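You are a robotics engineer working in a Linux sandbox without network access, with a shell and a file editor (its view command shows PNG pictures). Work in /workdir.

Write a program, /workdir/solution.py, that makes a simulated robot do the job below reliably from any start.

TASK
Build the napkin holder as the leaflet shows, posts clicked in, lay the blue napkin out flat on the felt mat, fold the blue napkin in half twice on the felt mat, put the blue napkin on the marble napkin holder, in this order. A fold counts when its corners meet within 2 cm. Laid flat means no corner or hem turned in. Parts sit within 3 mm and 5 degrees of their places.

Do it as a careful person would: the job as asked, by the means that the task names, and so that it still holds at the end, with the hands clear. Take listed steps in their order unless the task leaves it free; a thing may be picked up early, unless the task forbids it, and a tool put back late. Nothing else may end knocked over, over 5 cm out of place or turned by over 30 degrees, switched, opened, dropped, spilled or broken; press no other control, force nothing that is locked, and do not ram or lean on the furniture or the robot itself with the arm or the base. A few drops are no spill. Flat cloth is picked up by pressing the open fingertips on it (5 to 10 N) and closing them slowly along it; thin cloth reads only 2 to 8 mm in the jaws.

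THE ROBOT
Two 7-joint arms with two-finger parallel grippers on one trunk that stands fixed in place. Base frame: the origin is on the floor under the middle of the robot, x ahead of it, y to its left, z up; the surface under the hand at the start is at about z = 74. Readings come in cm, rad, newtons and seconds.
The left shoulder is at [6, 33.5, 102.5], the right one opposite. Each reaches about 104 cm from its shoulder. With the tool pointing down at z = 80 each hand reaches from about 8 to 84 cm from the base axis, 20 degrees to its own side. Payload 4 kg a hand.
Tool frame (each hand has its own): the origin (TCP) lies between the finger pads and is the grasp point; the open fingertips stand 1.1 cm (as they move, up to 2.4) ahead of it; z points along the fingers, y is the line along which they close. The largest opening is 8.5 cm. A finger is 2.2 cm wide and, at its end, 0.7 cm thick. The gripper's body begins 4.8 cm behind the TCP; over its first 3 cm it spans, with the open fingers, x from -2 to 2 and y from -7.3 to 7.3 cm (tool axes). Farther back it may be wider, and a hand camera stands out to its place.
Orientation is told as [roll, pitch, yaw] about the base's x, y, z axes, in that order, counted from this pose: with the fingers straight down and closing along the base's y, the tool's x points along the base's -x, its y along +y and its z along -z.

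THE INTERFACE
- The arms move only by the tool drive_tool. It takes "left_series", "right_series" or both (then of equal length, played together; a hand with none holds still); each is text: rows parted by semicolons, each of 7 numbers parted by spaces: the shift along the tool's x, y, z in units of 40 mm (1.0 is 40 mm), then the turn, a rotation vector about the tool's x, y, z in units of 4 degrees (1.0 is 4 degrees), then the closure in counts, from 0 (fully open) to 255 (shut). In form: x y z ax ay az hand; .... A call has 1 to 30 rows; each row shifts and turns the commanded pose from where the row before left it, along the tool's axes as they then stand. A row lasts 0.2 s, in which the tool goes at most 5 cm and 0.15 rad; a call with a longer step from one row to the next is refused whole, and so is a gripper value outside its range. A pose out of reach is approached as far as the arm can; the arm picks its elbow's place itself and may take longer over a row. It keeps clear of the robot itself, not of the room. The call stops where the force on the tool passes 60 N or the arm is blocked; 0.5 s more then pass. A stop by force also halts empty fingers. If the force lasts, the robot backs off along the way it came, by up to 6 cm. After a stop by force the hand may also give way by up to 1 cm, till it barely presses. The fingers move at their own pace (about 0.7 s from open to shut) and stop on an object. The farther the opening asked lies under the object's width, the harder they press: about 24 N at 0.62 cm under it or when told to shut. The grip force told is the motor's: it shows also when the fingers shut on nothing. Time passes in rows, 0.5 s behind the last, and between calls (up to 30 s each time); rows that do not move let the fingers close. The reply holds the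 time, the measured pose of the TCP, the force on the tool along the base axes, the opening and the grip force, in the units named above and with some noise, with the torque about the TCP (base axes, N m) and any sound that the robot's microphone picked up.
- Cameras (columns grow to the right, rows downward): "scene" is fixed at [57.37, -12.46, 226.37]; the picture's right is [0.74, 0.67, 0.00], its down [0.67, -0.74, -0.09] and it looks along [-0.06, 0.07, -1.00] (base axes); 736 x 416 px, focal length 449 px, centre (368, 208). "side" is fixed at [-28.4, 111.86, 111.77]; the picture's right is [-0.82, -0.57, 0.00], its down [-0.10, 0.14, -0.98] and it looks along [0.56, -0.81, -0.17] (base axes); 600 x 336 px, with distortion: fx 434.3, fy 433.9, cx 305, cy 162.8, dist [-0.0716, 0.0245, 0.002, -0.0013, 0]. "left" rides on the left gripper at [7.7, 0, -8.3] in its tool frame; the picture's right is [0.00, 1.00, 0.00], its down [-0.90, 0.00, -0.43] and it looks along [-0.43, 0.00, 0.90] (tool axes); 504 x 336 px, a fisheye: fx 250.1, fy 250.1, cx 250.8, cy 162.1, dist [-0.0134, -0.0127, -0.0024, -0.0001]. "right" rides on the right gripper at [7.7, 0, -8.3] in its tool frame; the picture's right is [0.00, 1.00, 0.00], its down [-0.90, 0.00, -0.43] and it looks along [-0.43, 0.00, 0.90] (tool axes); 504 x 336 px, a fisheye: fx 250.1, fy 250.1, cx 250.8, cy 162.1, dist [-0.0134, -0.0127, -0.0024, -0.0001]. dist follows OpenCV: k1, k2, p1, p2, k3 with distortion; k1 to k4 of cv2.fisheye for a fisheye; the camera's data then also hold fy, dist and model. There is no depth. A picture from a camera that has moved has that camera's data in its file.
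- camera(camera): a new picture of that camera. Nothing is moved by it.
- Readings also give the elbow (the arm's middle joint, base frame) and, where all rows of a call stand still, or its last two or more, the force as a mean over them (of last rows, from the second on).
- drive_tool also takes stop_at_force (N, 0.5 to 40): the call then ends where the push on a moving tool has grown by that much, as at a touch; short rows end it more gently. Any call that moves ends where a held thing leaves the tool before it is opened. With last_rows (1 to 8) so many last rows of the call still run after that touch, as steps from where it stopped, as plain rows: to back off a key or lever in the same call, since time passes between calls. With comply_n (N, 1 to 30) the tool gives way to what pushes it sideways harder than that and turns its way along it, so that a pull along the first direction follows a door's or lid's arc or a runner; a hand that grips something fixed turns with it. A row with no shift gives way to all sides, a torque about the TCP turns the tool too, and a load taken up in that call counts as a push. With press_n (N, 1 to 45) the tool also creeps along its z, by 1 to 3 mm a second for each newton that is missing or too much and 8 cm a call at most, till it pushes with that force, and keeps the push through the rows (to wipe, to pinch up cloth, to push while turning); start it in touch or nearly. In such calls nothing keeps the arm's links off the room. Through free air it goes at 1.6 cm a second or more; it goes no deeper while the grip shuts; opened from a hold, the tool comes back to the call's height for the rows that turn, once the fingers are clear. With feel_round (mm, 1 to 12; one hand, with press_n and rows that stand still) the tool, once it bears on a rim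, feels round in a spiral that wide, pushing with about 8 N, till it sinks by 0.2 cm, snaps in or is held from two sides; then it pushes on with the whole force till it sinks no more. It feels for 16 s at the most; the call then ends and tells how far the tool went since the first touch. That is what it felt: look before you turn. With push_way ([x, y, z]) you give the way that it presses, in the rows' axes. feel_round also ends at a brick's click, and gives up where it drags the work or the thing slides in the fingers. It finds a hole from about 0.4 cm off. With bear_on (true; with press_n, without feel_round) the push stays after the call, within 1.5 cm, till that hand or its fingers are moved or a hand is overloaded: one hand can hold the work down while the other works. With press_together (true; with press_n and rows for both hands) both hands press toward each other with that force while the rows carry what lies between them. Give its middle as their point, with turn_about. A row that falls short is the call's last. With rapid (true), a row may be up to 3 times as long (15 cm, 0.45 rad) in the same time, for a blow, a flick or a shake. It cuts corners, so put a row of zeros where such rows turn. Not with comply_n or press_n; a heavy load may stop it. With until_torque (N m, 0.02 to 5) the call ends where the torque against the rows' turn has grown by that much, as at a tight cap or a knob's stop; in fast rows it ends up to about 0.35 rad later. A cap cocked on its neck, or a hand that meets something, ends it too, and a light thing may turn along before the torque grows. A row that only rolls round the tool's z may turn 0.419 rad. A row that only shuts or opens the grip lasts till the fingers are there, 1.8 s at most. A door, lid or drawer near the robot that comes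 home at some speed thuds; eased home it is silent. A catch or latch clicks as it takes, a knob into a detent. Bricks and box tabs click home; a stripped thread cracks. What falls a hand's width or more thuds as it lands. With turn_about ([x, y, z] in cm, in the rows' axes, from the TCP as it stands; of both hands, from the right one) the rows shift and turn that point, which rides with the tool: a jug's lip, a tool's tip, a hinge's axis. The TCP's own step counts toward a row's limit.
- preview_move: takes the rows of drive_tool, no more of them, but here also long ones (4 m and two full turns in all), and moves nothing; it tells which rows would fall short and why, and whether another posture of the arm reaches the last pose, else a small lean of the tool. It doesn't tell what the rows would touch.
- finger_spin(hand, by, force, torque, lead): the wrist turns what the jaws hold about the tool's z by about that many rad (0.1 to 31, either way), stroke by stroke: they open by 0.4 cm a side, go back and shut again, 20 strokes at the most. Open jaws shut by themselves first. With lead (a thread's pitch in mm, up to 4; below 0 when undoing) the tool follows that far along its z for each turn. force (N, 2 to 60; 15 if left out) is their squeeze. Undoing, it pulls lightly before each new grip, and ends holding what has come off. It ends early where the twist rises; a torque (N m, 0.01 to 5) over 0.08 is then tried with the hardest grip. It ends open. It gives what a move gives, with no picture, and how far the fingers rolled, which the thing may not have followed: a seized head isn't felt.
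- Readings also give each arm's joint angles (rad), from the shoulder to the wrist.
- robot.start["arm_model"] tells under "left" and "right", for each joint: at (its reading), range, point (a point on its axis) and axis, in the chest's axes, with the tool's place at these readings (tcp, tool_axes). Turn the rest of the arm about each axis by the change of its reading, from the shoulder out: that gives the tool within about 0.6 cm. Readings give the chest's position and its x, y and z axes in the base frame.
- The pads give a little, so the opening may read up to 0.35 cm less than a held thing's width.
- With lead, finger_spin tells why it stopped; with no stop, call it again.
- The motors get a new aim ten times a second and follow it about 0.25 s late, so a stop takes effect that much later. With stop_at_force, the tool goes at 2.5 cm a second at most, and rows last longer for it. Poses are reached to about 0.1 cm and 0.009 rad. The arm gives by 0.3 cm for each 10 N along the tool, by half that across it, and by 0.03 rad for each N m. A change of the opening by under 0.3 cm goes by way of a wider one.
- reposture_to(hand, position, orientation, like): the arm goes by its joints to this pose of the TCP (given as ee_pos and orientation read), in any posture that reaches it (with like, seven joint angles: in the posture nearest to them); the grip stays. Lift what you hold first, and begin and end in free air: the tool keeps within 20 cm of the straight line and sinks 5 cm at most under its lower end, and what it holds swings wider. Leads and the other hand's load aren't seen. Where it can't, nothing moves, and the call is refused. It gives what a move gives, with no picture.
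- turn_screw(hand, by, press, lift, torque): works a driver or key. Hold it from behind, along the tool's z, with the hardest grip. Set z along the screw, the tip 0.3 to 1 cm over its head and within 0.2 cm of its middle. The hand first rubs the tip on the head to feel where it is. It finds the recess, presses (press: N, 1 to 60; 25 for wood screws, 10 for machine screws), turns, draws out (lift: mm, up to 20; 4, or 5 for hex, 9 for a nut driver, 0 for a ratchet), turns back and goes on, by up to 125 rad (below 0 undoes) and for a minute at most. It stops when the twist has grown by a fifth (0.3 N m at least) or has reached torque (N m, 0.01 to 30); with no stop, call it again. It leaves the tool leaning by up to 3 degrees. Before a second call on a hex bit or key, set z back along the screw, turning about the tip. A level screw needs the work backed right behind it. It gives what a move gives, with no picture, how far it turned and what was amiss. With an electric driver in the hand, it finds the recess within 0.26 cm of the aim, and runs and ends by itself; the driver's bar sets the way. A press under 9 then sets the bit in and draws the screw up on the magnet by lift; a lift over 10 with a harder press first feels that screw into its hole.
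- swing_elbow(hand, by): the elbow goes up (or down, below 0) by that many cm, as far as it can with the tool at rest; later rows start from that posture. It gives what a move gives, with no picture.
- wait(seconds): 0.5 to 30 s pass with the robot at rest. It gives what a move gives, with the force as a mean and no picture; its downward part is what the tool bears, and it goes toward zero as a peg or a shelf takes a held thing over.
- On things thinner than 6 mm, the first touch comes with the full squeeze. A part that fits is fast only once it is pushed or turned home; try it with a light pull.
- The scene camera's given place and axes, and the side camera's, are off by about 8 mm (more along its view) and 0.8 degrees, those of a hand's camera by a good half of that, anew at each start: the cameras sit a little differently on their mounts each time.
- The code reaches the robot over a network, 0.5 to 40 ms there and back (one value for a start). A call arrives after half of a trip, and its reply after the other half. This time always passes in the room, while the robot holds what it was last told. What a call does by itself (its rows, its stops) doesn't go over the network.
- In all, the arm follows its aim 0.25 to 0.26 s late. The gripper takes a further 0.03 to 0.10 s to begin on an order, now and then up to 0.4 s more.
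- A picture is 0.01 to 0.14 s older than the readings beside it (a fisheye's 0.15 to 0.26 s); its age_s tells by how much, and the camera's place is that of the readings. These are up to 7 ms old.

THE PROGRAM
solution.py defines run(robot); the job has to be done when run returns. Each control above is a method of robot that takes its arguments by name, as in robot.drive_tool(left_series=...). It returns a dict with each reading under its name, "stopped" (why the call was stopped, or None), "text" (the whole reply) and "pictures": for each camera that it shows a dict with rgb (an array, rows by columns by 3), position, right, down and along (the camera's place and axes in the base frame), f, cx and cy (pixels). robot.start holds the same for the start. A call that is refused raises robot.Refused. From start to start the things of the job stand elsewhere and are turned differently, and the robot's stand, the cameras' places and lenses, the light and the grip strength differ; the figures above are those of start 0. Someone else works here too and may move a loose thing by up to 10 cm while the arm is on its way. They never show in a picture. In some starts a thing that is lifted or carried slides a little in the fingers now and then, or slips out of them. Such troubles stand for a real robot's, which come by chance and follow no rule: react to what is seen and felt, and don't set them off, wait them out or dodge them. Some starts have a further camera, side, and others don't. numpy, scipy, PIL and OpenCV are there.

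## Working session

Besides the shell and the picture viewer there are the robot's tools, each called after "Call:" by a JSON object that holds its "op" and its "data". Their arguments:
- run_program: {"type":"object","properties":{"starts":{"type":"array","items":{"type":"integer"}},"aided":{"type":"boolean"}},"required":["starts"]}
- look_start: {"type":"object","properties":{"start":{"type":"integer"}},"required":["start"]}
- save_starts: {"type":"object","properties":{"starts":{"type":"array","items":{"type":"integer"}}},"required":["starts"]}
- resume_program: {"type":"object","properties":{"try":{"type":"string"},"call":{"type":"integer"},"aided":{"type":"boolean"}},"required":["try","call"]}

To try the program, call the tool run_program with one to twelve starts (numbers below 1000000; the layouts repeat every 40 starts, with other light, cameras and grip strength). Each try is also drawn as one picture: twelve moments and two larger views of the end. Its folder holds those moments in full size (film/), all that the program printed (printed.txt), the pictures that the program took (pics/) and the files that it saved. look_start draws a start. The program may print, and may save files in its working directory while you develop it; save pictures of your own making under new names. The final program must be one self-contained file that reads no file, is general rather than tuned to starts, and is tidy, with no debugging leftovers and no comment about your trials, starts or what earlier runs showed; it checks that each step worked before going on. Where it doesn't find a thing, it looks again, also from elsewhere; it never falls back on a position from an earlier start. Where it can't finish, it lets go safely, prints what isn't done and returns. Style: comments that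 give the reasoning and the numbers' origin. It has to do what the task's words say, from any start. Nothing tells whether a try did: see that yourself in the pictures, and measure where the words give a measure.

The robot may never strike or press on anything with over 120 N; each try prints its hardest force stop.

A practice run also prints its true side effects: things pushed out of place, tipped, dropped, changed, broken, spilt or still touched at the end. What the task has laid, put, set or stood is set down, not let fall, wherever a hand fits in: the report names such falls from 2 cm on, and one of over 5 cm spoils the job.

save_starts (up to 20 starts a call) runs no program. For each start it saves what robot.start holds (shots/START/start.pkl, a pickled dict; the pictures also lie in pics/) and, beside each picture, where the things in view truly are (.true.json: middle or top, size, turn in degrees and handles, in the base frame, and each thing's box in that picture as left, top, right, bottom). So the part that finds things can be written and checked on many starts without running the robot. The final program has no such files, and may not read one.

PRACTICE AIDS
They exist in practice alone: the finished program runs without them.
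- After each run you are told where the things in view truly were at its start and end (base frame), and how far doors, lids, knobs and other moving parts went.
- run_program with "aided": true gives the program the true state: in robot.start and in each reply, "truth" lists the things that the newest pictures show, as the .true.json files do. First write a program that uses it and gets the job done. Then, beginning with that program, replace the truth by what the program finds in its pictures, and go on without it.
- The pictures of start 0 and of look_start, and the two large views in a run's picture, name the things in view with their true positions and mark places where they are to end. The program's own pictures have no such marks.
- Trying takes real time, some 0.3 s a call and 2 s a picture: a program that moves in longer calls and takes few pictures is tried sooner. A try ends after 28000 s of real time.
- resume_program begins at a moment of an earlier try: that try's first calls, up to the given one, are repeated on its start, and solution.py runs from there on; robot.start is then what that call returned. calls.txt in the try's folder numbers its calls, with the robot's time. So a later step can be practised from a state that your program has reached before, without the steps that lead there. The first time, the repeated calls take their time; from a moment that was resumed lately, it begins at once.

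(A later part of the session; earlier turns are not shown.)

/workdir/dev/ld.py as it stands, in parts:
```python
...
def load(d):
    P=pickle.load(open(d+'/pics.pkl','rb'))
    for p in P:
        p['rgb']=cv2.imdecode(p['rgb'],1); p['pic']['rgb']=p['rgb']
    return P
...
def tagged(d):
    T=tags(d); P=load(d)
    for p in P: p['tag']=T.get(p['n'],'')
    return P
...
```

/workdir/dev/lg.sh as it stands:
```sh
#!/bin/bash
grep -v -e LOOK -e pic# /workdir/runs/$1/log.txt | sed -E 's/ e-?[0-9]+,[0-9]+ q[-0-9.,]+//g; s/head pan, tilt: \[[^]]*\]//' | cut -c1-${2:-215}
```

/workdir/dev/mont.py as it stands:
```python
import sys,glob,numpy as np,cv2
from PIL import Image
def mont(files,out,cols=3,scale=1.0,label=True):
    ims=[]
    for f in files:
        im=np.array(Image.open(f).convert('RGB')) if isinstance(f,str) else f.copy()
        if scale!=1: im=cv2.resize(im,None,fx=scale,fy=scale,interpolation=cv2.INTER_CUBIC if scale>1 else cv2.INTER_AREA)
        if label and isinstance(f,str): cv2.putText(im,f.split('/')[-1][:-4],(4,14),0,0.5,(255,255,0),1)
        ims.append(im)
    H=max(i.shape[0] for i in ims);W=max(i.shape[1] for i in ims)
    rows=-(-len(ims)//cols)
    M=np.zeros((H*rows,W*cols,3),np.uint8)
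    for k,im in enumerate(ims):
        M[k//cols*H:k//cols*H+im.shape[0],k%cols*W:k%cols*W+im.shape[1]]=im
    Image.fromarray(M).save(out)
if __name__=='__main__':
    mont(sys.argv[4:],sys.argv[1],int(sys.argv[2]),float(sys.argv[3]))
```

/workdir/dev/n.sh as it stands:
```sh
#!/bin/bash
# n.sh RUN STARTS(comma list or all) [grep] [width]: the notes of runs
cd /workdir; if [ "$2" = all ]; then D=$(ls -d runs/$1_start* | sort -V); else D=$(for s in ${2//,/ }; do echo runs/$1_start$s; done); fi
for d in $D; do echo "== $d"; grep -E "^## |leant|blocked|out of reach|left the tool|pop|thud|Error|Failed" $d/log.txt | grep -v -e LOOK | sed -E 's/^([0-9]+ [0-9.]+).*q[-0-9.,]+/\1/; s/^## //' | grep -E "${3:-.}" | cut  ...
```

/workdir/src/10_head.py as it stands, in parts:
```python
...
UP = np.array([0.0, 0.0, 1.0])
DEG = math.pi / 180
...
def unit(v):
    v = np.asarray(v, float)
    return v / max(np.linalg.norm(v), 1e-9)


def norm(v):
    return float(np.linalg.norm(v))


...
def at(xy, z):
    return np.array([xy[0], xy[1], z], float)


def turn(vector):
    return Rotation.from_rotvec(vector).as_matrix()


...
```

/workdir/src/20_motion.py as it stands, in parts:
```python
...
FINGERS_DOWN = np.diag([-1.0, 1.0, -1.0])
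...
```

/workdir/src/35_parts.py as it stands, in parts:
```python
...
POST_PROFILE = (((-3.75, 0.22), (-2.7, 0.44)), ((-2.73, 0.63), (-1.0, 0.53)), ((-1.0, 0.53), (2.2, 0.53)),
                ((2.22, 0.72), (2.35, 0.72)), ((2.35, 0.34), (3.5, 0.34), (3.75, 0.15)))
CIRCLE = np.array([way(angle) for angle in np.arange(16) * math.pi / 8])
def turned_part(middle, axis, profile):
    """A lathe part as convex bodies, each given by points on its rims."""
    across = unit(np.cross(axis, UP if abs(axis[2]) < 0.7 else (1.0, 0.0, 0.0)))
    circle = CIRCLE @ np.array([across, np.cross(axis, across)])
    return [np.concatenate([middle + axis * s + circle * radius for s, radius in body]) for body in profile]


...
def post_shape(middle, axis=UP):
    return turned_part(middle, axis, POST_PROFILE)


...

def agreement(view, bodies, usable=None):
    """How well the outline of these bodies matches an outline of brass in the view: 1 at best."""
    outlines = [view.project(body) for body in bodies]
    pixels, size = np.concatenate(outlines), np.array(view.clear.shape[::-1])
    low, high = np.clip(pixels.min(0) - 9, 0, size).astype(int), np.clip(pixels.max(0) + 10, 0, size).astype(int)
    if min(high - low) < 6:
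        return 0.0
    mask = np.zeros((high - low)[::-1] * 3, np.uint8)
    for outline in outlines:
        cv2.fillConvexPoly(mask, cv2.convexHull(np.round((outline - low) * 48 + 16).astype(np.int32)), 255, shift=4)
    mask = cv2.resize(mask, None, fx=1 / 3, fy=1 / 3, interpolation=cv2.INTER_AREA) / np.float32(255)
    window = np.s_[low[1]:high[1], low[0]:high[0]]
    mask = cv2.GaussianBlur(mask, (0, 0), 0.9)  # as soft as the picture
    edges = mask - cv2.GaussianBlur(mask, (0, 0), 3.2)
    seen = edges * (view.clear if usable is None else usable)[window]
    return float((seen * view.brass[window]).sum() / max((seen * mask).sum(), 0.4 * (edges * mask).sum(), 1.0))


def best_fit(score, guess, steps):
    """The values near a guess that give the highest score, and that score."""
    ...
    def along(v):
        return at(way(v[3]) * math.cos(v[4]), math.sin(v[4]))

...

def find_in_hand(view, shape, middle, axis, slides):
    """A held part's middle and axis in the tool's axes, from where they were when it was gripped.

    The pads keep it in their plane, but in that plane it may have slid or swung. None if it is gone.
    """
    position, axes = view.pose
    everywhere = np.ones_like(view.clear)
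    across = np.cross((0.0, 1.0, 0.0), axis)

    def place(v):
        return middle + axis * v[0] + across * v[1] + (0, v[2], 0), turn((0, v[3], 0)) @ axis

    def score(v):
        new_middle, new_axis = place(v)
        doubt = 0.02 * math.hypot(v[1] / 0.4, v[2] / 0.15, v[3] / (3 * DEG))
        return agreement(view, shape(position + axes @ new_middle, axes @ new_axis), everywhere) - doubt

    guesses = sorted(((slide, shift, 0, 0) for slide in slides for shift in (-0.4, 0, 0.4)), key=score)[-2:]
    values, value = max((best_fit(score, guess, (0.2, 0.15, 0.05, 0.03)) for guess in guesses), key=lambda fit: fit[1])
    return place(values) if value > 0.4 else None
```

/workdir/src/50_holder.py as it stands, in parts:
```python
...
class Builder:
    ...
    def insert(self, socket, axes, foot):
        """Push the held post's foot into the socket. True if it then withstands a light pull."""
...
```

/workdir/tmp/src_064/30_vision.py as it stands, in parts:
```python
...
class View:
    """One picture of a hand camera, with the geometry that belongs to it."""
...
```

View /workdir/tmp/a.png

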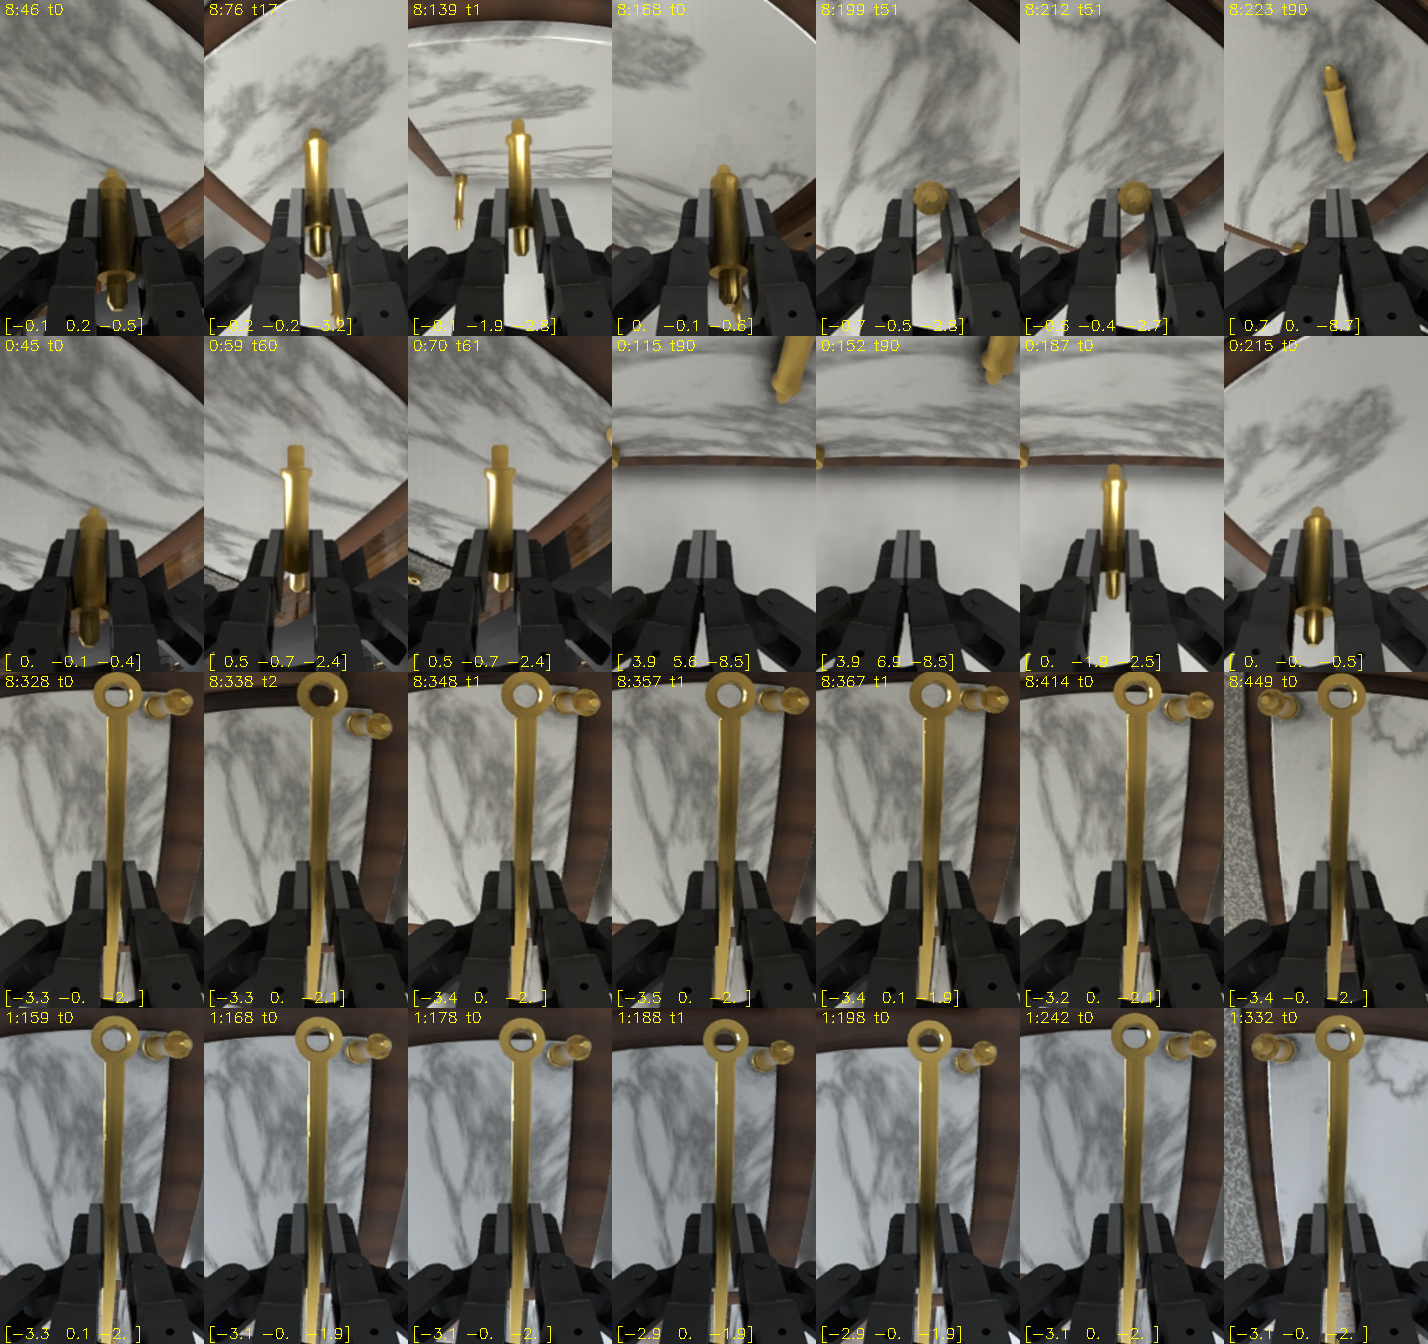

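```bash
cd /workdir && sed -n 95,188p src/30_vision.py; python - <<'E'
import sys; sys.path.insert(0,'dev')
from ld import *
import pickle,glob
out=[]
for d in sorted(glob.glob('runs/04[1-5]_start*')+glob.glob('runs/06[0-6]_start*')+glob.glob('runs/074_start*')):
    try: P=tagged(d)
    except Exception as e: continue
    for p in P:
        if p['tag'] in('set_post','set_rail','rails_over_base','two_views','take_rail','take_lying') and p.get('truth'):
            p['run']=d[5:]; out.append(p)
pickle.dump(out,open('tmp/asm.pkl','wb'))
from collections import Counter
print(Counter(p['tag'] for p in out))
for p in out:
    if p['tag']=='set_rail':
        tcp=np.array(p['state']['right_ee_pos'])
        T=min([t for t in p['truth'] if t['name']=='brass rail'],key=lambda t:np.linalg.norm(np.array(t['centre'])-tcp))
        o=np.array(T['centre'])-tcp
        if T.get('tilt',0)>2 or abs(o[0]+3.2)>0.4 or abs(o[2]+2)>0.3: print(p['run'],p['n'],o.round(1),T.get('tilt'),p['state']['right_opening'],np.round(np.degrees(p['state']['right_orientation'])))
E
```

```text
                pixels = self.project(self.pose[0] + corners @ self.pose[1].T)
                cv2.fillConvexPoly(clear, cv2.convexHull(np.round(pixels).astype(np.int32)), 0)
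        clear[-16:] = 0  # the gripper's body
        return clear

    def flatten(self, image, grid, z):
        """An image of this view as seen from straight above on the level z, and where it is known."""
        points = grid.points()
        pixels = self.project(np.dstack([points, np.full(grid.shape, z)])).astype(np.float32)
        flat = cv2.remap(image, pixels[..., 0], pixels[..., 1], cv2.INTER_LINEAR, borderMode=cv2.BORDER_REPLICATE)
        return flat, cv2.remap(self.clear, pixels[..., 0], pixels[..., 1], cv2.INTER_NEAREST) > 0

    @cached_property
    def brass(self):
        """Yellowness: 1 on brass, lit or not, 0 on grey things and on the red-brown wood."""
        red, green, blue = self.rgb.transpose(2, 0, 1)
        return np.clip((1.5 * green - blue - 0.5 * red) / (0.1 * (red + green + blue) + 8) - 0.15, 0, 1)

    @cached_property
    def blue(self):
        """Blueness: over 0.5 on the napkin, in its shadows too."""
        red, green, blue = cv2.GaussianBlur(self.rgb, (0, 0), 0.5).transpose(2, 0, 1)
        return np.clip((blue - 0.7 * red - 0.3 * green - 2) / (0.16 * (red + green + blue) + 10), -1, 2)


def peak(score):
    """The highest place of a score map, between its cells, and its value."""
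    cell = np.array(np.unravel_index(np.argmax(score), score.shape))
    place = cell.astype(float)
    for axis in (0, 1):
        if 0 < cell[axis] < score.shape[axis] - 1:
            step = np.eye(2, dtype=int)[axis]
            before, here, after = score[tuple(cell - step)], score[tuple(cell)], score[tuple(cell + step)]
            place[axis] += 0.5 * (after - before) / max(2 * here - before - after, 1e-9)
    return place, float(score[tuple(cell)])


def calibrate(views, middle):
    """The camera's error on its mount, from views of the felt with the hand turned and raised.

    The felt's speckle lies on a known level, so a patch must land on the same spot in all views.
    Returns the mount error and the median misfit that is left.
    """
    grid, mount, patch = Grid(middle, 19.0, 0.1), np.zeros(6), 16
    misfit = math.inf
    for search in (18, 4):
        flats = []
        for view in views:
            view.remount(mount)
            grey, known = view.flatten(view.rgb.mean(2), grid, MAT_Z)
            other = view.flatten(np.maximum(view.brass, view.blue), grid, MAT_Z)[0] > 0.35
            speckle = grid.blur(grey, 0.08) - grid.blur(grey, 0.4)
            flats.append((speckle, ndimage.minimum_filter(known & ~other, 2 * patch + 9, mode="constant")))
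        pairs, reach = [], patch + search
        for a in range(len(views)):
            for b in range(a):
                places = []
                for i in range(reach, grid.shape[0] - reach, 20):
                    for j in range(reach, grid.shape[1] - reach, 20):
                        if flats[a][1][i, j] and flats[b][1][i, j]:
                            found, score = peak(cv2.matchTemplate(
                                flats[b][0][i - reach:i + reach + 1, j - reach:j + reach + 1],
                                flats[a][0][i - patch:i + patch + 1, j - patch:j + patch + 1], cv2.TM_CCOEFF_NORMED))
                            if score > 0.45:
                                places.append([at(grid.place(c), MAT_Z) for c in ((i, j), found + (i, j) - search)])
                if len(places) > 5:
                    places = np.array(places)
                    pairs.append((views[a], views[a].project(places[:, 0]), views[b], views[b].project(places[:, 1])))
        if len(pairs) < 3:
            return np.zeros(6), math.inf

        def gaps(trial):
            for view in views:
                view.remount(trial)
            apart = [one.on_plane(p, MAT_Z) - two.on_plane(q, MAT_Z) for one, p, two, q in pairs]
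            return np.r_[np.concatenate(apart).ravel(), trial / np.repeat([0.5, 0.01], 3) * 0.03]

        fit = least_squares(gaps, mount, loss="soft_l1", f_scale=0.04, x_scale=np.repeat([1.0, 0.03], 3))
        mount, misfit = fit.x, float(np.median(np.abs(fit.fun)))
    for view in views:
        view.remount(mount)
    return mount, misfit


def felt_balance(views, middle):
    """Gains that make the felt a neutral grey, so that colours mean the same in any light."""
    grid = Grid(middle, 17.0, 0.5)
    colours = []
    for view in views:
        flat, known = view.flatten(view.picture["rgb"], grid, MAT_Z)
        colours.append(flat[known])
    colour = np.median(np.concatenate(colours), axis=0)
    return colour.mean() / colour

Counter({'two_views': 278, 'take_rail': 167, 'set_post': 156, 'rails_over_base': 114, 'set_rail': 111, 'take_lying': 36})
045_start1 160 [ -3.2  -0.3 -12. ] 0 0.01 [   0.    0. -171.]
045_start1 183 [-3.   0.1 -2.3] 3 0.81 [  0.   0. 180.]
045_start1 289 [-3.2 -0.1 -2.3] 3 0.77 [  -0.    0. -178.]
045_start21 160 [-3.3 -0.  -2.1] 3 0.8 [  -0.   -0. -179.]
045_start21 242 [-3.   0.  -1.8] 89 1.01 [   0.    0. -180.]
045_start21 250 [-2.9 -0.1 -1.7] 90 1.01 [  0.   1. 180.]
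045_start21 258 [-2.9 -0.  -1.5] 90 1.01 [   0.    0. -180.]
074_start1 356 [-2.9  0.  -2.3] 3 0.81 [   0.    6. -180.]
074_start1 430 [-2.8  0.1 -2. ] 1 0.79 [  -0.    7. -180.]
074_start1 438 [-2.7  0.  -1.8] 0 0.79 [   0.    9. -180.]
074_start10 227 [ -3.7   6.8 -12.1] 23 0.0 [  -0.    0. -180.]
074_start8 459 [-3.2 -0.1 -2.4] 8 0.8 [   0.    2. -180.]
074_start8 540 [-3.4  0.1 -1.7] 3 0.8 [  -0.   -9. -180.]
074_start8 550 [-3.5  0.  -1.7] 5 0.8 [  -0.  -12. -180.]
```

```bash
cd /workdir && cat > dev/t_hand.py <<'E'
import sys,time,pickle; sys.path.insert(0,'/workdir')
for f in ('10_head','20_motion','30_vision','35_parts'): exec(open(f'/workdir/src/{f}.py').read())
def mk(p):
    s=p['state'];h=p['cam']; m,b=p['keep'][h]
    return View(p['pic'],(np.array(s[h+'_ee_pos']),Rotation.from_euler('xyz',s[h+'_orientation']).as_matrix()@FINGERS_DOWN),s[h+'_opening'],m,b)
A=pickle.load(open('tmp/asm.pkl','rb'))
def near(p,name):
    tcp=np.array(p['state']['right_ee_pos'])
    return min([t for t in p['truth'] if t['name']==name],key=lambda t:np.linalg.norm(np.array(t['centre'])-tcp))
def r(v,n=2): return None if v is None else np.round(v,n).tolist()
E
cat > tmp/t1.py <<'E'
exec(open('dev/t_hand.py').read())
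def fit(view,middle,axis):
    position, axes = view.pose
    everywhere = np.ones_like(view.clear)
    across = np.cross((0.0, 1.0, 0.0), axis)
    def place(v):
        return middle + axis * v[0] + across * v[1] + (0, v[2], 0), turn((0, v[3], 0)) @ axis
    def raw(v):
        m,a=place(v); return agreement(view, post_shape(position + axes @ m, axes @ a), everywhere)
    def score(v):
        return raw(v) - 0.02 * math.hypot(v[1] / 0.4, v[2] / 0.15, v[3] / (3 * DEG))
    guesses = sorted(((slide, shift, 0, 0) for slide in np.arange(-3.2,1.3,.4) for shift in (-0.4, 0, 0.4)), key=score)[-2:]
    values, value = max((best_fit(score, guess, (0.2, 0.15, 0.05, 0.03)) for guess in guesses), key=lambda fit: fit[1])
    return place(values),value,raw(values),values
rows=[]
for p in A:
    if p['tag']!='set_post' or p['state']['right_opening']<0.9: continue
    v=mk(p); pos,ax=v.pose; T=near(p,'brass post'); lean=math.degrees(math.acos(-ax[2,2]))
    axis=ax.T@UP; axis[1]=0; axis=unit(axis)
    middle=ax.T@np.array([0,0,-0.48]) if lean<30 else np.array([-0.55,0,3.3])
    middle[1]=0
    (m,a),val,raw,vals=fit(v,middle,axis)
    e=ax.T@(pos+ax@m-np.array(T['centre']))
    rows.append((raw,p['run'],p['n'],round(lean),T['tilt'],r(e),r(vals[:3]),round(vals[3]/DEG,1),r(ax.T@(np.array(T['centre'])-pos),1)))
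rows.sort()
for x in rows[:34]: print('%.2f'%x[0],*x[1:])
G=[x for x in rows if x[4]<=2 and x[3]<30]
print(len(G),np.percentile([x[0] for x in G],[0,10,50,90]),np.mean([x[5] for x in G],0),np.std([x[5] for x in G],0),np.mean([x[7] for x in G]),np.std([x[7] for x in G]))
print([ (round(x[0],2),x[1],x[2],x[3],x[4],x[5],x[7]) for x in rows[34:] if x[4]>2 or x[3]>30])
E
time python tmp/t1.py
```

```text
-0.01 041_start1 82 15 0 [-13.04, -25.63, -0.09] [-0.41, -0.0, -0.03] 0.1 [13.3, 25.6, 0.9]
0.01 041_start6 150 15 90 [-3.03, 3.04, -5.0] [-0.1, 0.0, -0.0] -0.0 [3.2, -3.0, 5.6]
0.23 074_start8 212 15 51 [1.56, 0.08, 0.47] [-3.1, -0.62, 0.08] -7.0 [-0.0, -0.0, 2.8]
0.26 074_start8 199 15 51 [1.41, 0.04, 0.46] [-3.12, -0.4, 0.11] -11.3 [-0.1, 0.1, 2.9]
0.49 074_start4 155 15 79 [0.32, 0.07, 1.0] [-2.46, -0.05, 0.09] 0.1 [0.5, 0.0, 1.8]
0.50 074_start4 142 15 79 [0.33, 0.1, 1.04] [-2.46, -0.02, 0.12] 0.1 [0.5, 0.0, 1.8]
0.55 074_start0 70 15 61 [-0.74, 0.14, 0.81] [-2.52, 0.05, 0.11] 0.2 [1.5, -0.0, 2.1]
0.58 045_start12 168 15 0 [0.14, 0.2, -0.06] [0.0, -0.06, 0.12] -0.8 [0.0, -0.1, 0.5]
0.61 045_start7 101 15 1 [0.13, 0.07, 0.03] [0.12, -0.01, 0.07] 0.4 [-0.0, 0.0, 0.3]
0.61 045_start0 44 15 29 [-0.16, 0.12, 0.01] [-2.76, -0.09, 0.09] 1.5 [1.1, -0.0, 3.1]
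0.61 074_start6 46 15 0 [0.05, 0.17, -0.08] [-0.02, -0.03, 0.19] -0.0 [0.1, 0.0, 0.6]
0.62 074_start1 45 15 0 [0.01, 0.03, -0.07] [-0.1, 0.21, 0.03] -0.8 [-0.1, -0.0, 0.7]
0.62 074_start9 44 15 0 [0.17, 0.01, -0.08] [-0.02, 0.05, -0.03] 0.0 [-0.1, -0.0, 0.6]
0.63 074_start0 59 15 60 [-0.74, 0.15, 0.88] [-2.53, 0.08, 0.12] 0.2 [1.4, -0.0, 2.0]
0.63 045_start11 106 15 0 [0.08, -0.09, 0.05] [-0.05, -0.07, -0.03] -0.7 [0.1, 0.1, 0.4]
0.63 074_start7 44 15 0 [-0.03, 0.02, -0.0] [-0.02, 0.16, 0.03] -0.4 [0.0, 0.0, 0.5]
0.63 074_start8 46 15 0 [0.09, 0.17, 0.07] [-0.1, 0.16, 0.13] -0.5 [-0.1, -0.0, 0.5]
0.64 043_start3 103 15 0 [0.02, -0.07, 0.14] [-0.13, -0.0, -0.05] -0.2 [0.1, 0.0, 0.4]
0.64 045_start21 94 15 0 [0.05, -0.07, 0.09] [-0.18, 0.04, -0.07] -0.1 [0.1, -0.0, 0.6]
0.64 045_start0 54 15 31 [-0.27, 0.11, 0.23] [-2.92, -0.0, 0.11] 2.1 [1.1, 0.0, 3.1]
0.64 045_start3 108 15 1 [0.07, -0.03, 0.02] [-0.24, 0.04, -0.09] -0.4 [0.1, -0.1, 0.7]
0.64 045_start0 64 15 34 [-0.35, 0.11, 0.24] [-2.92, 0.01, 0.09] 1.7 [1.2, -0.0, 3.1]
0.65 045_start17 100 15 1 [0.23, -0.08, -0.09] [0.14, 0.09, -0.08] -1.2 [-0.2, -0.0, 0.4]
0.65 045_start9 166 15 0 [0.05, -0.04, -0.06] [0.29, 0.14, 0.01] -1.4 [-0.1, 0.1, 0.3]
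0.66 074_start12 46 15 0 [0.0, -0.07, 0.05] [-0.07, 0.01, -0.08] 0.2 [0.1, -0.0, 0.5]
0.66 043_start3 76 15 0 [-0.09, -0.04, 0.14] [-0.07, 0.24, -0.03] -0.5 [-0.0, 0.0, 0.5]
0.66 074_start1 101 15 0 [0.1, 0.06, -0.06] [0.01, -0.03, 0.06] -0.3 [0.0, -0.0, 0.5]
0.66 074_start6 75 15 0 [-0.03, -0.03, 0.04] [0.05, 0.22, -0.08] 0.3 [-0.1, -0.0, 0.4]
0.67 042_start13 100 15 0 [0.21, 0.09, -0.03] [0.12, -0.06, 0.12] -0.8 [-0.1, 0.0, 0.4]
0.67 043_start3 131 15 0 [0.09, -0.1, 0.06] [-0.17, 0.05, -0.07] -0.4 [0.0, 0.0, 0.6]
0.67 074_start10 44 15 0 [0.04, -0.05, -0.02] [0.09, -0.16, -0.02] 0.2 [0.2, 0.0, 0.4]
0.67 045_start3 77 15 0 [-0.01, -0.0, -0.02] [0.03, 0.11, -0.04] -0.2 [0.0, -0.0, 0.5]
0.67 074_start12 107 15 1 [0.12, 0.14, -0.01] [0.07, -0.02, 0.1] 0.3 [0.0, -0.0, 0.4]
0.68 074_start2 47 15 0 [0.07, -0.06, -0.03] [-0.07, 0.05, -0.06] -0.6 [0.0, 0.0, 0.6]
128 [-0.00522732  0.65003047  0.71097955  0.75027376] [-0.05828125 -0.19203125  0.02820313] [1.15475248 2.25862664 0.07268762] -0.43359375 0.508563747194919
[(0.72, '074_start4', 213, 45, 5, [-0.24, 0.01, 0.4], np.float64(-0.1)), (0.78, '045_start0', 115, 45, 1, [-0.21, 0.03, 0.47], np.float64(2.0)), (0.79, '074_start4', 227, 45, 8, [-0.26, 0.06, 0.37], np.float64(0.5)), (0.8, '045_start12', 106, 45, 1, [-0.09, 0.11, 0.36], np.float64(2.5)), (0.8, '074_start4', 202, 45, 0, [-0.16, 0.02, 0.4], np.float64(0.5)), (0.81, '074_start8', 76, 15, 17, [-0.02, 0.0, 0.08], np.float64(13.3)), (0.83, '074_start8', 299, 45, 0, [-0.21, -0.02, 0.48], np.float64(1.3)), (0.84, '074_start8', 139, 45, 1, [-0.28, -0.01, 0.52], np.float64(1.1)), (0.85, '045_start9', 110, 45, 1, [-0.21, 0.09, 0.42], np.float64(1.9)), (0.86, '074_start0', 187, 45, 0, [-0.12, 0.03, 0.29], np.float64(1.6))]
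real	0m17.317s
user	0m16.957s
sys	0m0.410s
```

```bash
cd /workdir && grep -v -e wait -e LOOK -e "pic#" runs/074_start10/log.txt | sed -n '/^23[5-9] /,/^26[0-9] /p' | sed -E 's/\([0-9]+\) drive//; s/ e-?[0-9]+,[0-9]+ q[-0-9.,]+//; s/head pan, tilt: [^]]*\]//' | cut -c1-200 | head -24; dev/n.sh 074 1 "RAILS|CLOSE|left the|thud|^ON" 130 | tail -22; python - <<'E'
import sys; sys.path.insert(0,'dev')
from ld import *
ims=[]
for s in (10,1):
    P=[p for p in tagged('runs/074_start%d'%s) if p['tag']=='take_rail'][-3:]
    for p in P: ims.append(p['rgb'])
    print([t for t in P[-1]['truth'] if t['name']=='brass rail'])
mont(ims,'tmp/a.png',3)
E
```

```text
236 334.4   | R [48.14, -38.62, 101.73] [0.0, 10.2, -99.0] F[-0.9, -0.3, 0.0] o8.53/0 
## OVER [([48.08, -25.34, 75.32], [1.0, 0.02, -0.01]), ([48.79, -51.77, 82.36], [1.0, 0.0, -0.01])] T[[48.5, -51.7, 82.3], [48.1, -25.1, 74.8]]
239 346.4   | R [33.68, -28.35, 90.04] [0.1, 0.2, -179.6] F[0.1, 0.0, -0.2] o8.53/0 
242 349.4   | R [57.0, -28.23, 89.86] [0.2, -0.3, -179.8] F[0.6, 0.5, -0.4] o8.53/0 
## HEADS [36.94, -28.3] [60.37, -28.31] ['T[36.8, -28.3, 79.5]', 'T[60.2, -28.3, 79.5]']
245 352.9   | R [51.32, -5.7, 107.95] [0.1, 10.0, -179.8] F[0.1, 0.0, 0.2] o8.53/0 
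## RAILS [[48.43, -25.18]] T[[48.5, -51.7, 82.3], [48.1, -25.1, 74.8]]
248 357.0   | R [51.67, -25.03, 89.05] [0.2, -0.2, -179.7] F[-0.1, 0.3, 1.0] o3.02/0 
## CLOSE [[47.41, -25.37]] T[48.1, -25.1, 74.8]
251 360.4   | R [50.66, -25.49, 78.38] [0.3, -0.2, 179.8] F[-1.0, 0.1, 0.8] o3.02/0 
252 361.1   | R [50.54, -25.44, 78.39] [-0.1, 0.1, 179.8] F[0.6, 0.0, -0.8] o3.02/0 
253 361.9   | R [50.66, -25.32, 78.43] [-0.2, 0.1, 179.8] F[0.2, -0.4, 0.4] o3.02/0 
254 362.6   | R [50.61, -25.39, 78.42] [0.3, -0.1, 179.9] F[0.9, -0.4, -0.3] o3.02/0 
255 363.8  {'stop_at_force': 3} | R [50.57, -25.36, 77.95] [0.3, -0.2, 179.8] F[-0.1, 1.1, 1.6] o2.99/0 stopped in row 3 (right hand): FORCE
256 364.5   | R [50.58, -25.39, 78.06] [0.3, -0.1, 179.8] F[-0.6, 0.2, -0.3] o3.06/0 
257 365.5   | R [50.58, -25.38, 78.05] [0.3, -0.2, 179.8] F[-0.3, -0.5, -0.9] o3.06/0 
258 366.8   | R [50.62, -25.53, 89.85] [0.3, -0.1, 179.9] F[0.4, -0.4, 0.2] o3.06/0 
259 367.6   | R [50.58, -25.48, 91.89] [0.3, -0.1, 179.8] F[-0.6, -0.2, 0.4] o2.97/0 
260 369.9   | R [46.38, -39.93, 104.12] [-0.1, 10.2, -180.0] F[-0.3, -0.3, -0.5] o8.50/0 
CLOSE [[56.68, -2.03]] T[56.7, -2.1, 75.0]
272 364.7 heard: thud / stopped in row 9 (right hand): the held thing left the tool
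RAILS [[57.33, -10.59]] T[[58.4, -51.7, 82.3], [57.3, -10.5, 75.0]]
CLOSE [[57.31, -10.49]] T[57.3, -10.5, 75.0]
RAILS [[57.24, -10.56]] T[[58.4, -51.7, 82.3], [57.2, -10.5, 75.0]]
CLOSE [[57.2, -10.52]] T[57.2, -10.5, 75.0]
ON -0.40 T[58.4, -28.3, 82.3]
ON -0.46 T[58.4, -28.3, 82.5]
ON 0.55 T[57.9, -28.1, 83.7]
ON 0.67 T[58.1, -27.9, 83.7]
ON 0.50 T[58.0, -28.4, 83.7]
RAILS [[59.56, -14.95]] T[[58.4, -51.7, 82.3], [59.5, -14.9, 75.0]]
CLOSE [[59.49, -14.92]] T[59.5, -14.9, 75.0]
ON -0.52 T[58.4, -28.3, 82.3]
ON -0.59 T[58.4, -28.3, 82.5]
ON 0.47 T[57.8, -28.3, 83.7]
ON 0.28 T[57.8, -27.8, 83.7]
466 642.7 heard: thud / stopped in row 13 (right hand): the held thing left the tool
RAILS [[63.37, -13.48], [58.17, -25.4]] T[[63.3, -13.5, 75.0], [57.9, -25.5, 74.7]]
CLOSE [[56.92, -25.63]] T[57.9, -25.5, 74.7]
RAILS [[63.32, -13.47], [58.15, -25.48]] T[[63.3, -13.5, 75.0], [57.9, -25.5, 74.7]]
CLOSE [[57.88, -25.56]] T[57.9, -25.5, 74.7]
[{'name': 'brass rail', 'centre': [48.5, -51.7, 82.3], 'size': [25.2, 1.7, 1.0], 'yaw': 180.0, 'tilt': 0, 'foot_top_z': [81.8, 82.8]}, {'name': 'brass rail', 'centre': [48.1, -25.1, 74.8], 'size': [25.2, 1.7, 1.0], 'yaw': -180.0, 'tilt': 23, 'foot_top_z': [74.0, 75.6]}]
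[{'name': 'brass rail', 'centre': [63.3, -13.5, 75.0], 'size': [25.2, 1.7, 1.0], 'yaw': -177.0, 'tilt': 0, 'foot_top_z': [74.5, 75.5]}, {'name': 'brass rail', 'centre': [57.9, -25.5, 74.7], 'size': [25.2, 1.7, 1.0], 'yaw': -180.0, 'tilt': 162, 'foot_top_z': [74.0, 75.5]}]
```

View /workdir/tmp/a.png

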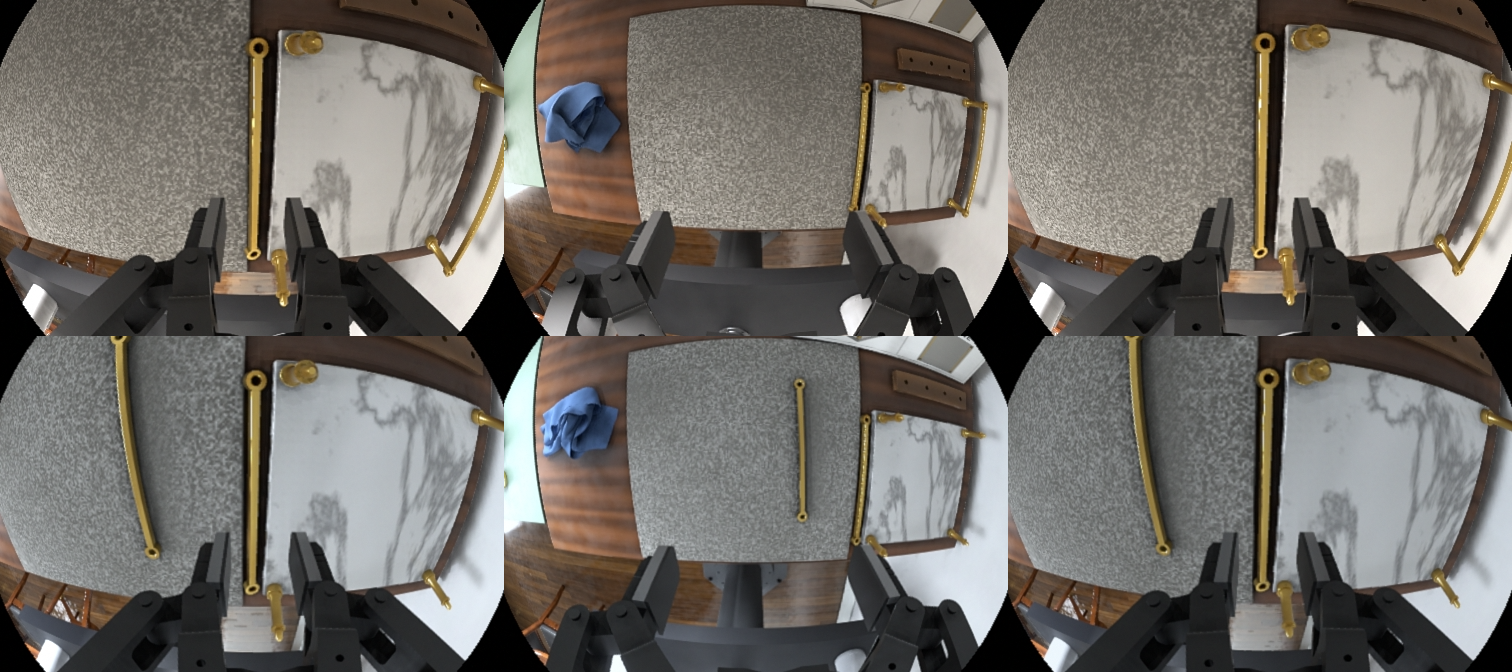

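```bash
cd /workdir && cp -r src src_074 && python - <<'E'
p='src/35_parts.py'; s=open(p).read()
i=s.index('def find_in_hand')
s=s[:i]+'''def find_post_in_hand(view, middle, axis):
    """A held post's middle and axis in the tool's axes, from where they were when it was gripped.

    The pads keep it in their plane, but in that plane it may have slid, and then it swings easily.
    The camera lies in that plane too, so small swings hardly show, and count as doubtful.
    """
    position, axes = view.pose
    everywhere = np.ones_like(view.clear)
    across = np.cross((0.0, 1.0, 0.0), axis)

    def place(v):
        return middle + axis * v[0] + across * v[1] + (0, v[2], 0), turn((0, v[3], 0)) @ axis

    def score(v):
        new_middle, new_axis = place(v)
        doubt = 0.02 * min(math.hypot(v[1] / 0.4, v[3] / (3 * DEG)), 3) + 0.1 * abs(v[2])
        return agreement(view, post_shape(position + axes @ new_middle, axes @ new_axis), everywhere) - doubt

    def best(slides, shifts, swings):
        guesses = sorted(itertools.product(slides, shifts, [0], swings), key=score)[-3:]
        return max((best_fit(score, guess, (0.2, 0.15, 0.05, 0.03)) for guess in guesses), key=lambda fit: fit[1])

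    values, value = best(np.arange(-3.2, 1.7, 0.4), (-0.4, 0, 0.4), [0])
    if abs(values[0]) > 0.7 or value < 0.5:
        swung = best(np.arange(-3.5, 1.6, 0.5), np.arange(-1.5, 1.6, 0.5), np.arange(-90, 91, 15) * DEG)
        values, value = max((values, value), swung, key=lambda fit: fit[1])
    return place(values) if value > 0.4 else None


def find_eye(view, near, along):
    """The middle of a held rail's eye, on the level of the place where it should be. None if it isn't near there."""
    def score(xy):
        return agreement(view, eye_shape(at(xy, near[2]), along))

    guess = max((near[:2] + along[:2] * slide for slide in np.arange(-1.5, 1.6, 0.25)), key=score)
    xy, value = best_fit(score, guess, (0.1, 0.1))
    return at(xy, near[2]) if value > 0.5 else None
'''
s=s.replace('''def agreement(view''','''def eye_shape(middle, along):
    """The far end of a level rail: a ring, in eight pieces, and 3 cm of the bar."""
    across = np.cross(UP, along)
    ring = np.r_[CIRCLE, CIRCLE] @ np.array([along, across])
    parts = [[way * radius for way in ring[k:k + 3] for radius in (0.45, 0.85)] for k in range(0, 16, 2)]
    parts.append([across * side - along * back for side in (-0.4, 0.4) for back in (0.7, 3.7)])
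    return [np.array([middle + point + UP * up for point in part for up in (-0.5, 0.5)]) for part in parts]


def agreement(view''').replace("[[way * radius for way in ring[k:k + 3]","[[spoke * radius for spoke in ring[k:k + 3]")
open(p,'w').write(s)
E
cat > tmp/t2.py <<'E'
exec(open('dev/t_hand.py').read())
E=[]
for p in A:
    if p['tag']!='set_rail' or not 0.6<p['state']['right_opening']<0.92: continue
    v=mk(p); pos,ax=v.pose; T=near(p,'brass rail'); al=at(unit(ax[:2,0]),0)
    eye=pos+al*8.5-UP*2.02
    e=find_eye(v,eye,al); te=np.array(T['centre'])+al*11.7
    if e is None: print('none',p['run'],p['n'],T['tilt']); continue
    E.append((e-te)[:2]); sc=agreement(v,eye_shape(e,al))
    if norm(E[-1])>0.3 or sc<0.65: print(p['run'],p['n'],r(E[-1]),T['tilt'],r(sc))
print(len(E),np.mean(E,0),np.std(E,0))
for p in A:
    if p['tag']!='set_post' or p['state']['right_opening']<0.9: continue
    v=mk(p); pos,ax=v.pose; T=near(p,'brass post'); lean=math.degrees(math.acos(-ax[2,2]))
    axis=ax.T@UP; axis[1]=0; axis=unit(axis)
    middle=ax.T@np.array([0,0,-0.48]) if lean<30 else np.array([-0.55,0,3.3])
    middle[1]=0; t0=time.time()
    h=find_post_in_hand(v,middle,axis); tt=ax.T@(np.array(T['centre'])-pos)
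    if h is None: print('none',p['run'],p['n'],T['tilt'],r(tt,1)); continue
    tilt=math.degrees(math.acos((ax@h[1])[2]))
    if T['tilt']>1 or tilt>2.5 or lean>30 or norm(h[0]-tt)>0.3: print(p['run'],p['n'],round(lean),'tilt',T['tilt'],round(tilt),'true',r(tt,1),'err',r(h[0]-tt),'%.1fs'%(time.time()-t0))
E
python tmp/t2.py
```

```text
042_start13 189 [0.06, 0.07] 2 0.63
042_start20 194 [0.17, 0.13] 0 0.64
043_start20 212 [0.15, -0.01] 0 0.64
043_start6 192 [-0.18, -0.09] 0 0.63
045_start1 183 [-0.02, 0.05] 3 0.63
045_start1 289 [0.01, 0.11] 3 0.63
045_start1 342 [-0.06, 0.03] 2 0.65
045_start7 194 [-0.0, 0.15] 0 0.65
066_start1 77 [-0.03, 0.11] 0 0.65
066_start1 174 [-0.02, 0.13] 0 0.65
074_start1 339 [0.0, 0.11] 0 0.65
074_start1 348 [0.03, 0.06] 1 0.65
074_start1 356 [0.01, 0.02] 3 0.62
074_start1 411 [-0.06, 0.18] 0 0.64
074_start10 193 [0.13, 0.05] 0 0.63
074_start6 220 [-0.14, -0.08] 0 0.65
074_start7 218 [0.03, 0.13] 0 0.65
074_start7 252 [-0.0, 0.13] 1 0.64
074_start8 338 [-0.01, -0.2] 2 0.64
074_start8 367 [0.01, -0.22] 1 0.64
074_start8 459 [0.18, -0.2] 8 0.52
074_start8 550 [0.02, -0.24] 5 0.59
106 [-0.00624412 -0.01549338] [0.08939318 0.11568197]
none 041_start1 82 0 [13.3, 25.6, 0.9]
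041_start6 150 15 tilt 90 41 true [3.2, -3.0, 5.6] err [-3.77, 2.33, -0.46] 0.6s
042_start13 44 15 tilt 2 0 true [0.5, -0.0, 2.0] err [0.04, -0.04, 0.23] 0.6s
045_start0 44 15 tilt 29 32 true [1.1, -0.0, 3.1] err [-0.25, 0.11, 0.29] 0.6s
045_start0 54 15 tilt 31 36 true [1.1, 0.0, 3.1] err [-0.24, 0.11, 0.3] 0.7s
045_start0 64 15 tilt 34 42 true [1.2, -0.0, 3.1] err [-0.37, 0.09, 0.41] 0.6s
045_start0 115 45 tilt 1 2 true [0.4, -0.0, 3.1] err [-0.24, 0.04, 0.53] 0.6s
045_start12 106 45 tilt 1 1 true [0.5, -0.0, 3.2] err [0.02, 0.1, 0.25] 0.7s
045_start9 110 45 tilt 1 2 true [0.6, -0.0, 3.2] err [-0.23, 0.08, 0.44] 1.1s
045_start9 137 15 tilt 2 1 true [0.5, -0.0, 2.6] err [-0.0, 0.12, 0.03] 1.1s
074_start0 59 15 tilt 60 0 true [1.4, -0.0, 2.0] err [-0.68, 0.15, 0.83] 1.1s
074_start0 70 15 tilt 61 93 true [1.5, -0.0, 2.1] err [0.08, 0.1, 1.32] 1.1s
074_start0 187 45 tilt 0 2 true [0.4, -0.0, 3.1] err [-0.14, 0.03, 0.3] 0.2s
074_start4 142 15 tilt 79 102 true [0.5, 0.0, 1.8] err [-0.02, 0.11, 0.37] 1.2s
074_start4 155 15 tilt 79 102 true [0.5, 0.0, 1.8] err [-0.06, 0.09, 0.36] 1.2s
074_start4 202 45 tilt 0 0 true [0.5, 0.0, 3.2] err [-0.12, 0.02, 0.37] 0.9s
074_start4 213 45 tilt 5 1 true [-0.3, -0.0, 2.5] err [-0.25, 0.01, 0.42] 0.2s
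074_start4 227 45 tilt 8 0 true [-1.5, 0.0, 1.5] err [-0.37, 0.06, 0.45] 0.8s
074_start5 48 15 tilt 0 0 true [0.4, 0.0, 0.7] err [-0.08, -0.12, 0.26] 0.2s
074_start8 76 15 tilt 17 20 true [0.6, 0.0, 3.1] err [-0.35, 0.02, 0.48] 0.8s
074_start8 139 45 tilt 1 1 true [0.7, -0.0, 3.3] err [-0.29, -0.01, 0.52] 0.7s
074_start8 199 15 tilt 51 49 true [-0.1, 0.1, 2.9] err [0.04, 0.01, 0.08] 0.8s
074_start8 212 15 tilt 51 50 true [-0.0, -0.0, 2.8] err [-0.07, 0.07, 0.16] 0.9s
074_start8 299 45 tilt 0 2 true [0.5, -0.0, 3.2] err [-0.21, -0.02, 0.48] 0.6s
```

```bash
cd /workdir && cat > tmp/t3.py <<'E'
exec(open('dev/t_hand.py').read())
S=[]
for p in A:
    if p['tag']!='set_post' or p['state']['right_opening']<0.9: continue
    T=near(p,'brass post')
    if T['tilt']>1: continue
    v=mk(p); pos,ax=v.pose; c=np.array(T['centre'])
    if norm(c-pos)>5: continue
    far=(ax.T@(c-pos))[2]>2
    if not far and len([s for s in S if not s[2]])>=14: continue
    ev=np.ones_like(v.clear)
    y,_=best_fit(lambda y:agreement(v,post_shape(c+ax[:,1]*y[0]),ev),[0],[0.1])
    S.append((v,c+ax[:,1]*y[0],far,ev))
print(len(S),sum(s[2] for s in S))
def prof(q):
    return (((-3.75,q[0]),(q[1],q[2]),(q[3],q[2])),((q[3],q[4]),(q[5],q[6])),((q[5],q[6]),(q[7],q[8])),((q[7],q[9]),(q[10],q[9])),((q[10],q[11]),(q[12],q[11]),(3.75,q[13])))
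q0=[0.22,-3.5,0.36,-2.73,0.63,-2.0,0.53,2.22,0.53,0.72,2.35,0.34,3.5,0.15]
def sc(q,far=None): return np.mean([agreement(v,turned_part(c,UP,prof(q)),ev) for v,c,f,ev in S if far is None or f==far])
print(np.mean([agreement(v,post_shape(c),ev) for v,c,f,ev in S]),sc(q0))
q,val=best_fit(lambda q:sc(q,True)+sc(q,False),q0,[0.04,0.1,0.04,0.1,0.04,0.3,0.04,0.1,0.04,0.04,0.1,0.04,0.1,0.04]); print(r(q),val,sc(q,True),sc(q,False))
for name,P in (('old',POST_PROFILE),('new',prof(q))):
  for far in (True,False):
    o=[]
    for v,c,f,ev in S:
        if f==far:
            d=unit(c-v.origin); ts=np.arange(-1,1.01,0.1); o.append(ts[np.argmax([agreement(v,turned_part(c+d*t,UP,P),ev) for t in ts])])
    print(name,far,r(np.mean(o)),r(np.std(o)))
E
python tmp/t3.py
```

```text
29 15
0.7068095700494175 0.7025924962142418
[0.22, -3.32, 0.34, -2.73, 0.66, -1.87, 0.54, 2.25, 0.51, 0.75, 2.25, 0.34, 3.45, 0.09] 1.4355617367085958 0.7644841233889262 0.6710776133196694
old True 0.15 0.17
old False 0.23 0.15
new True 0.01 0.15
new False 0.06 0.11
```

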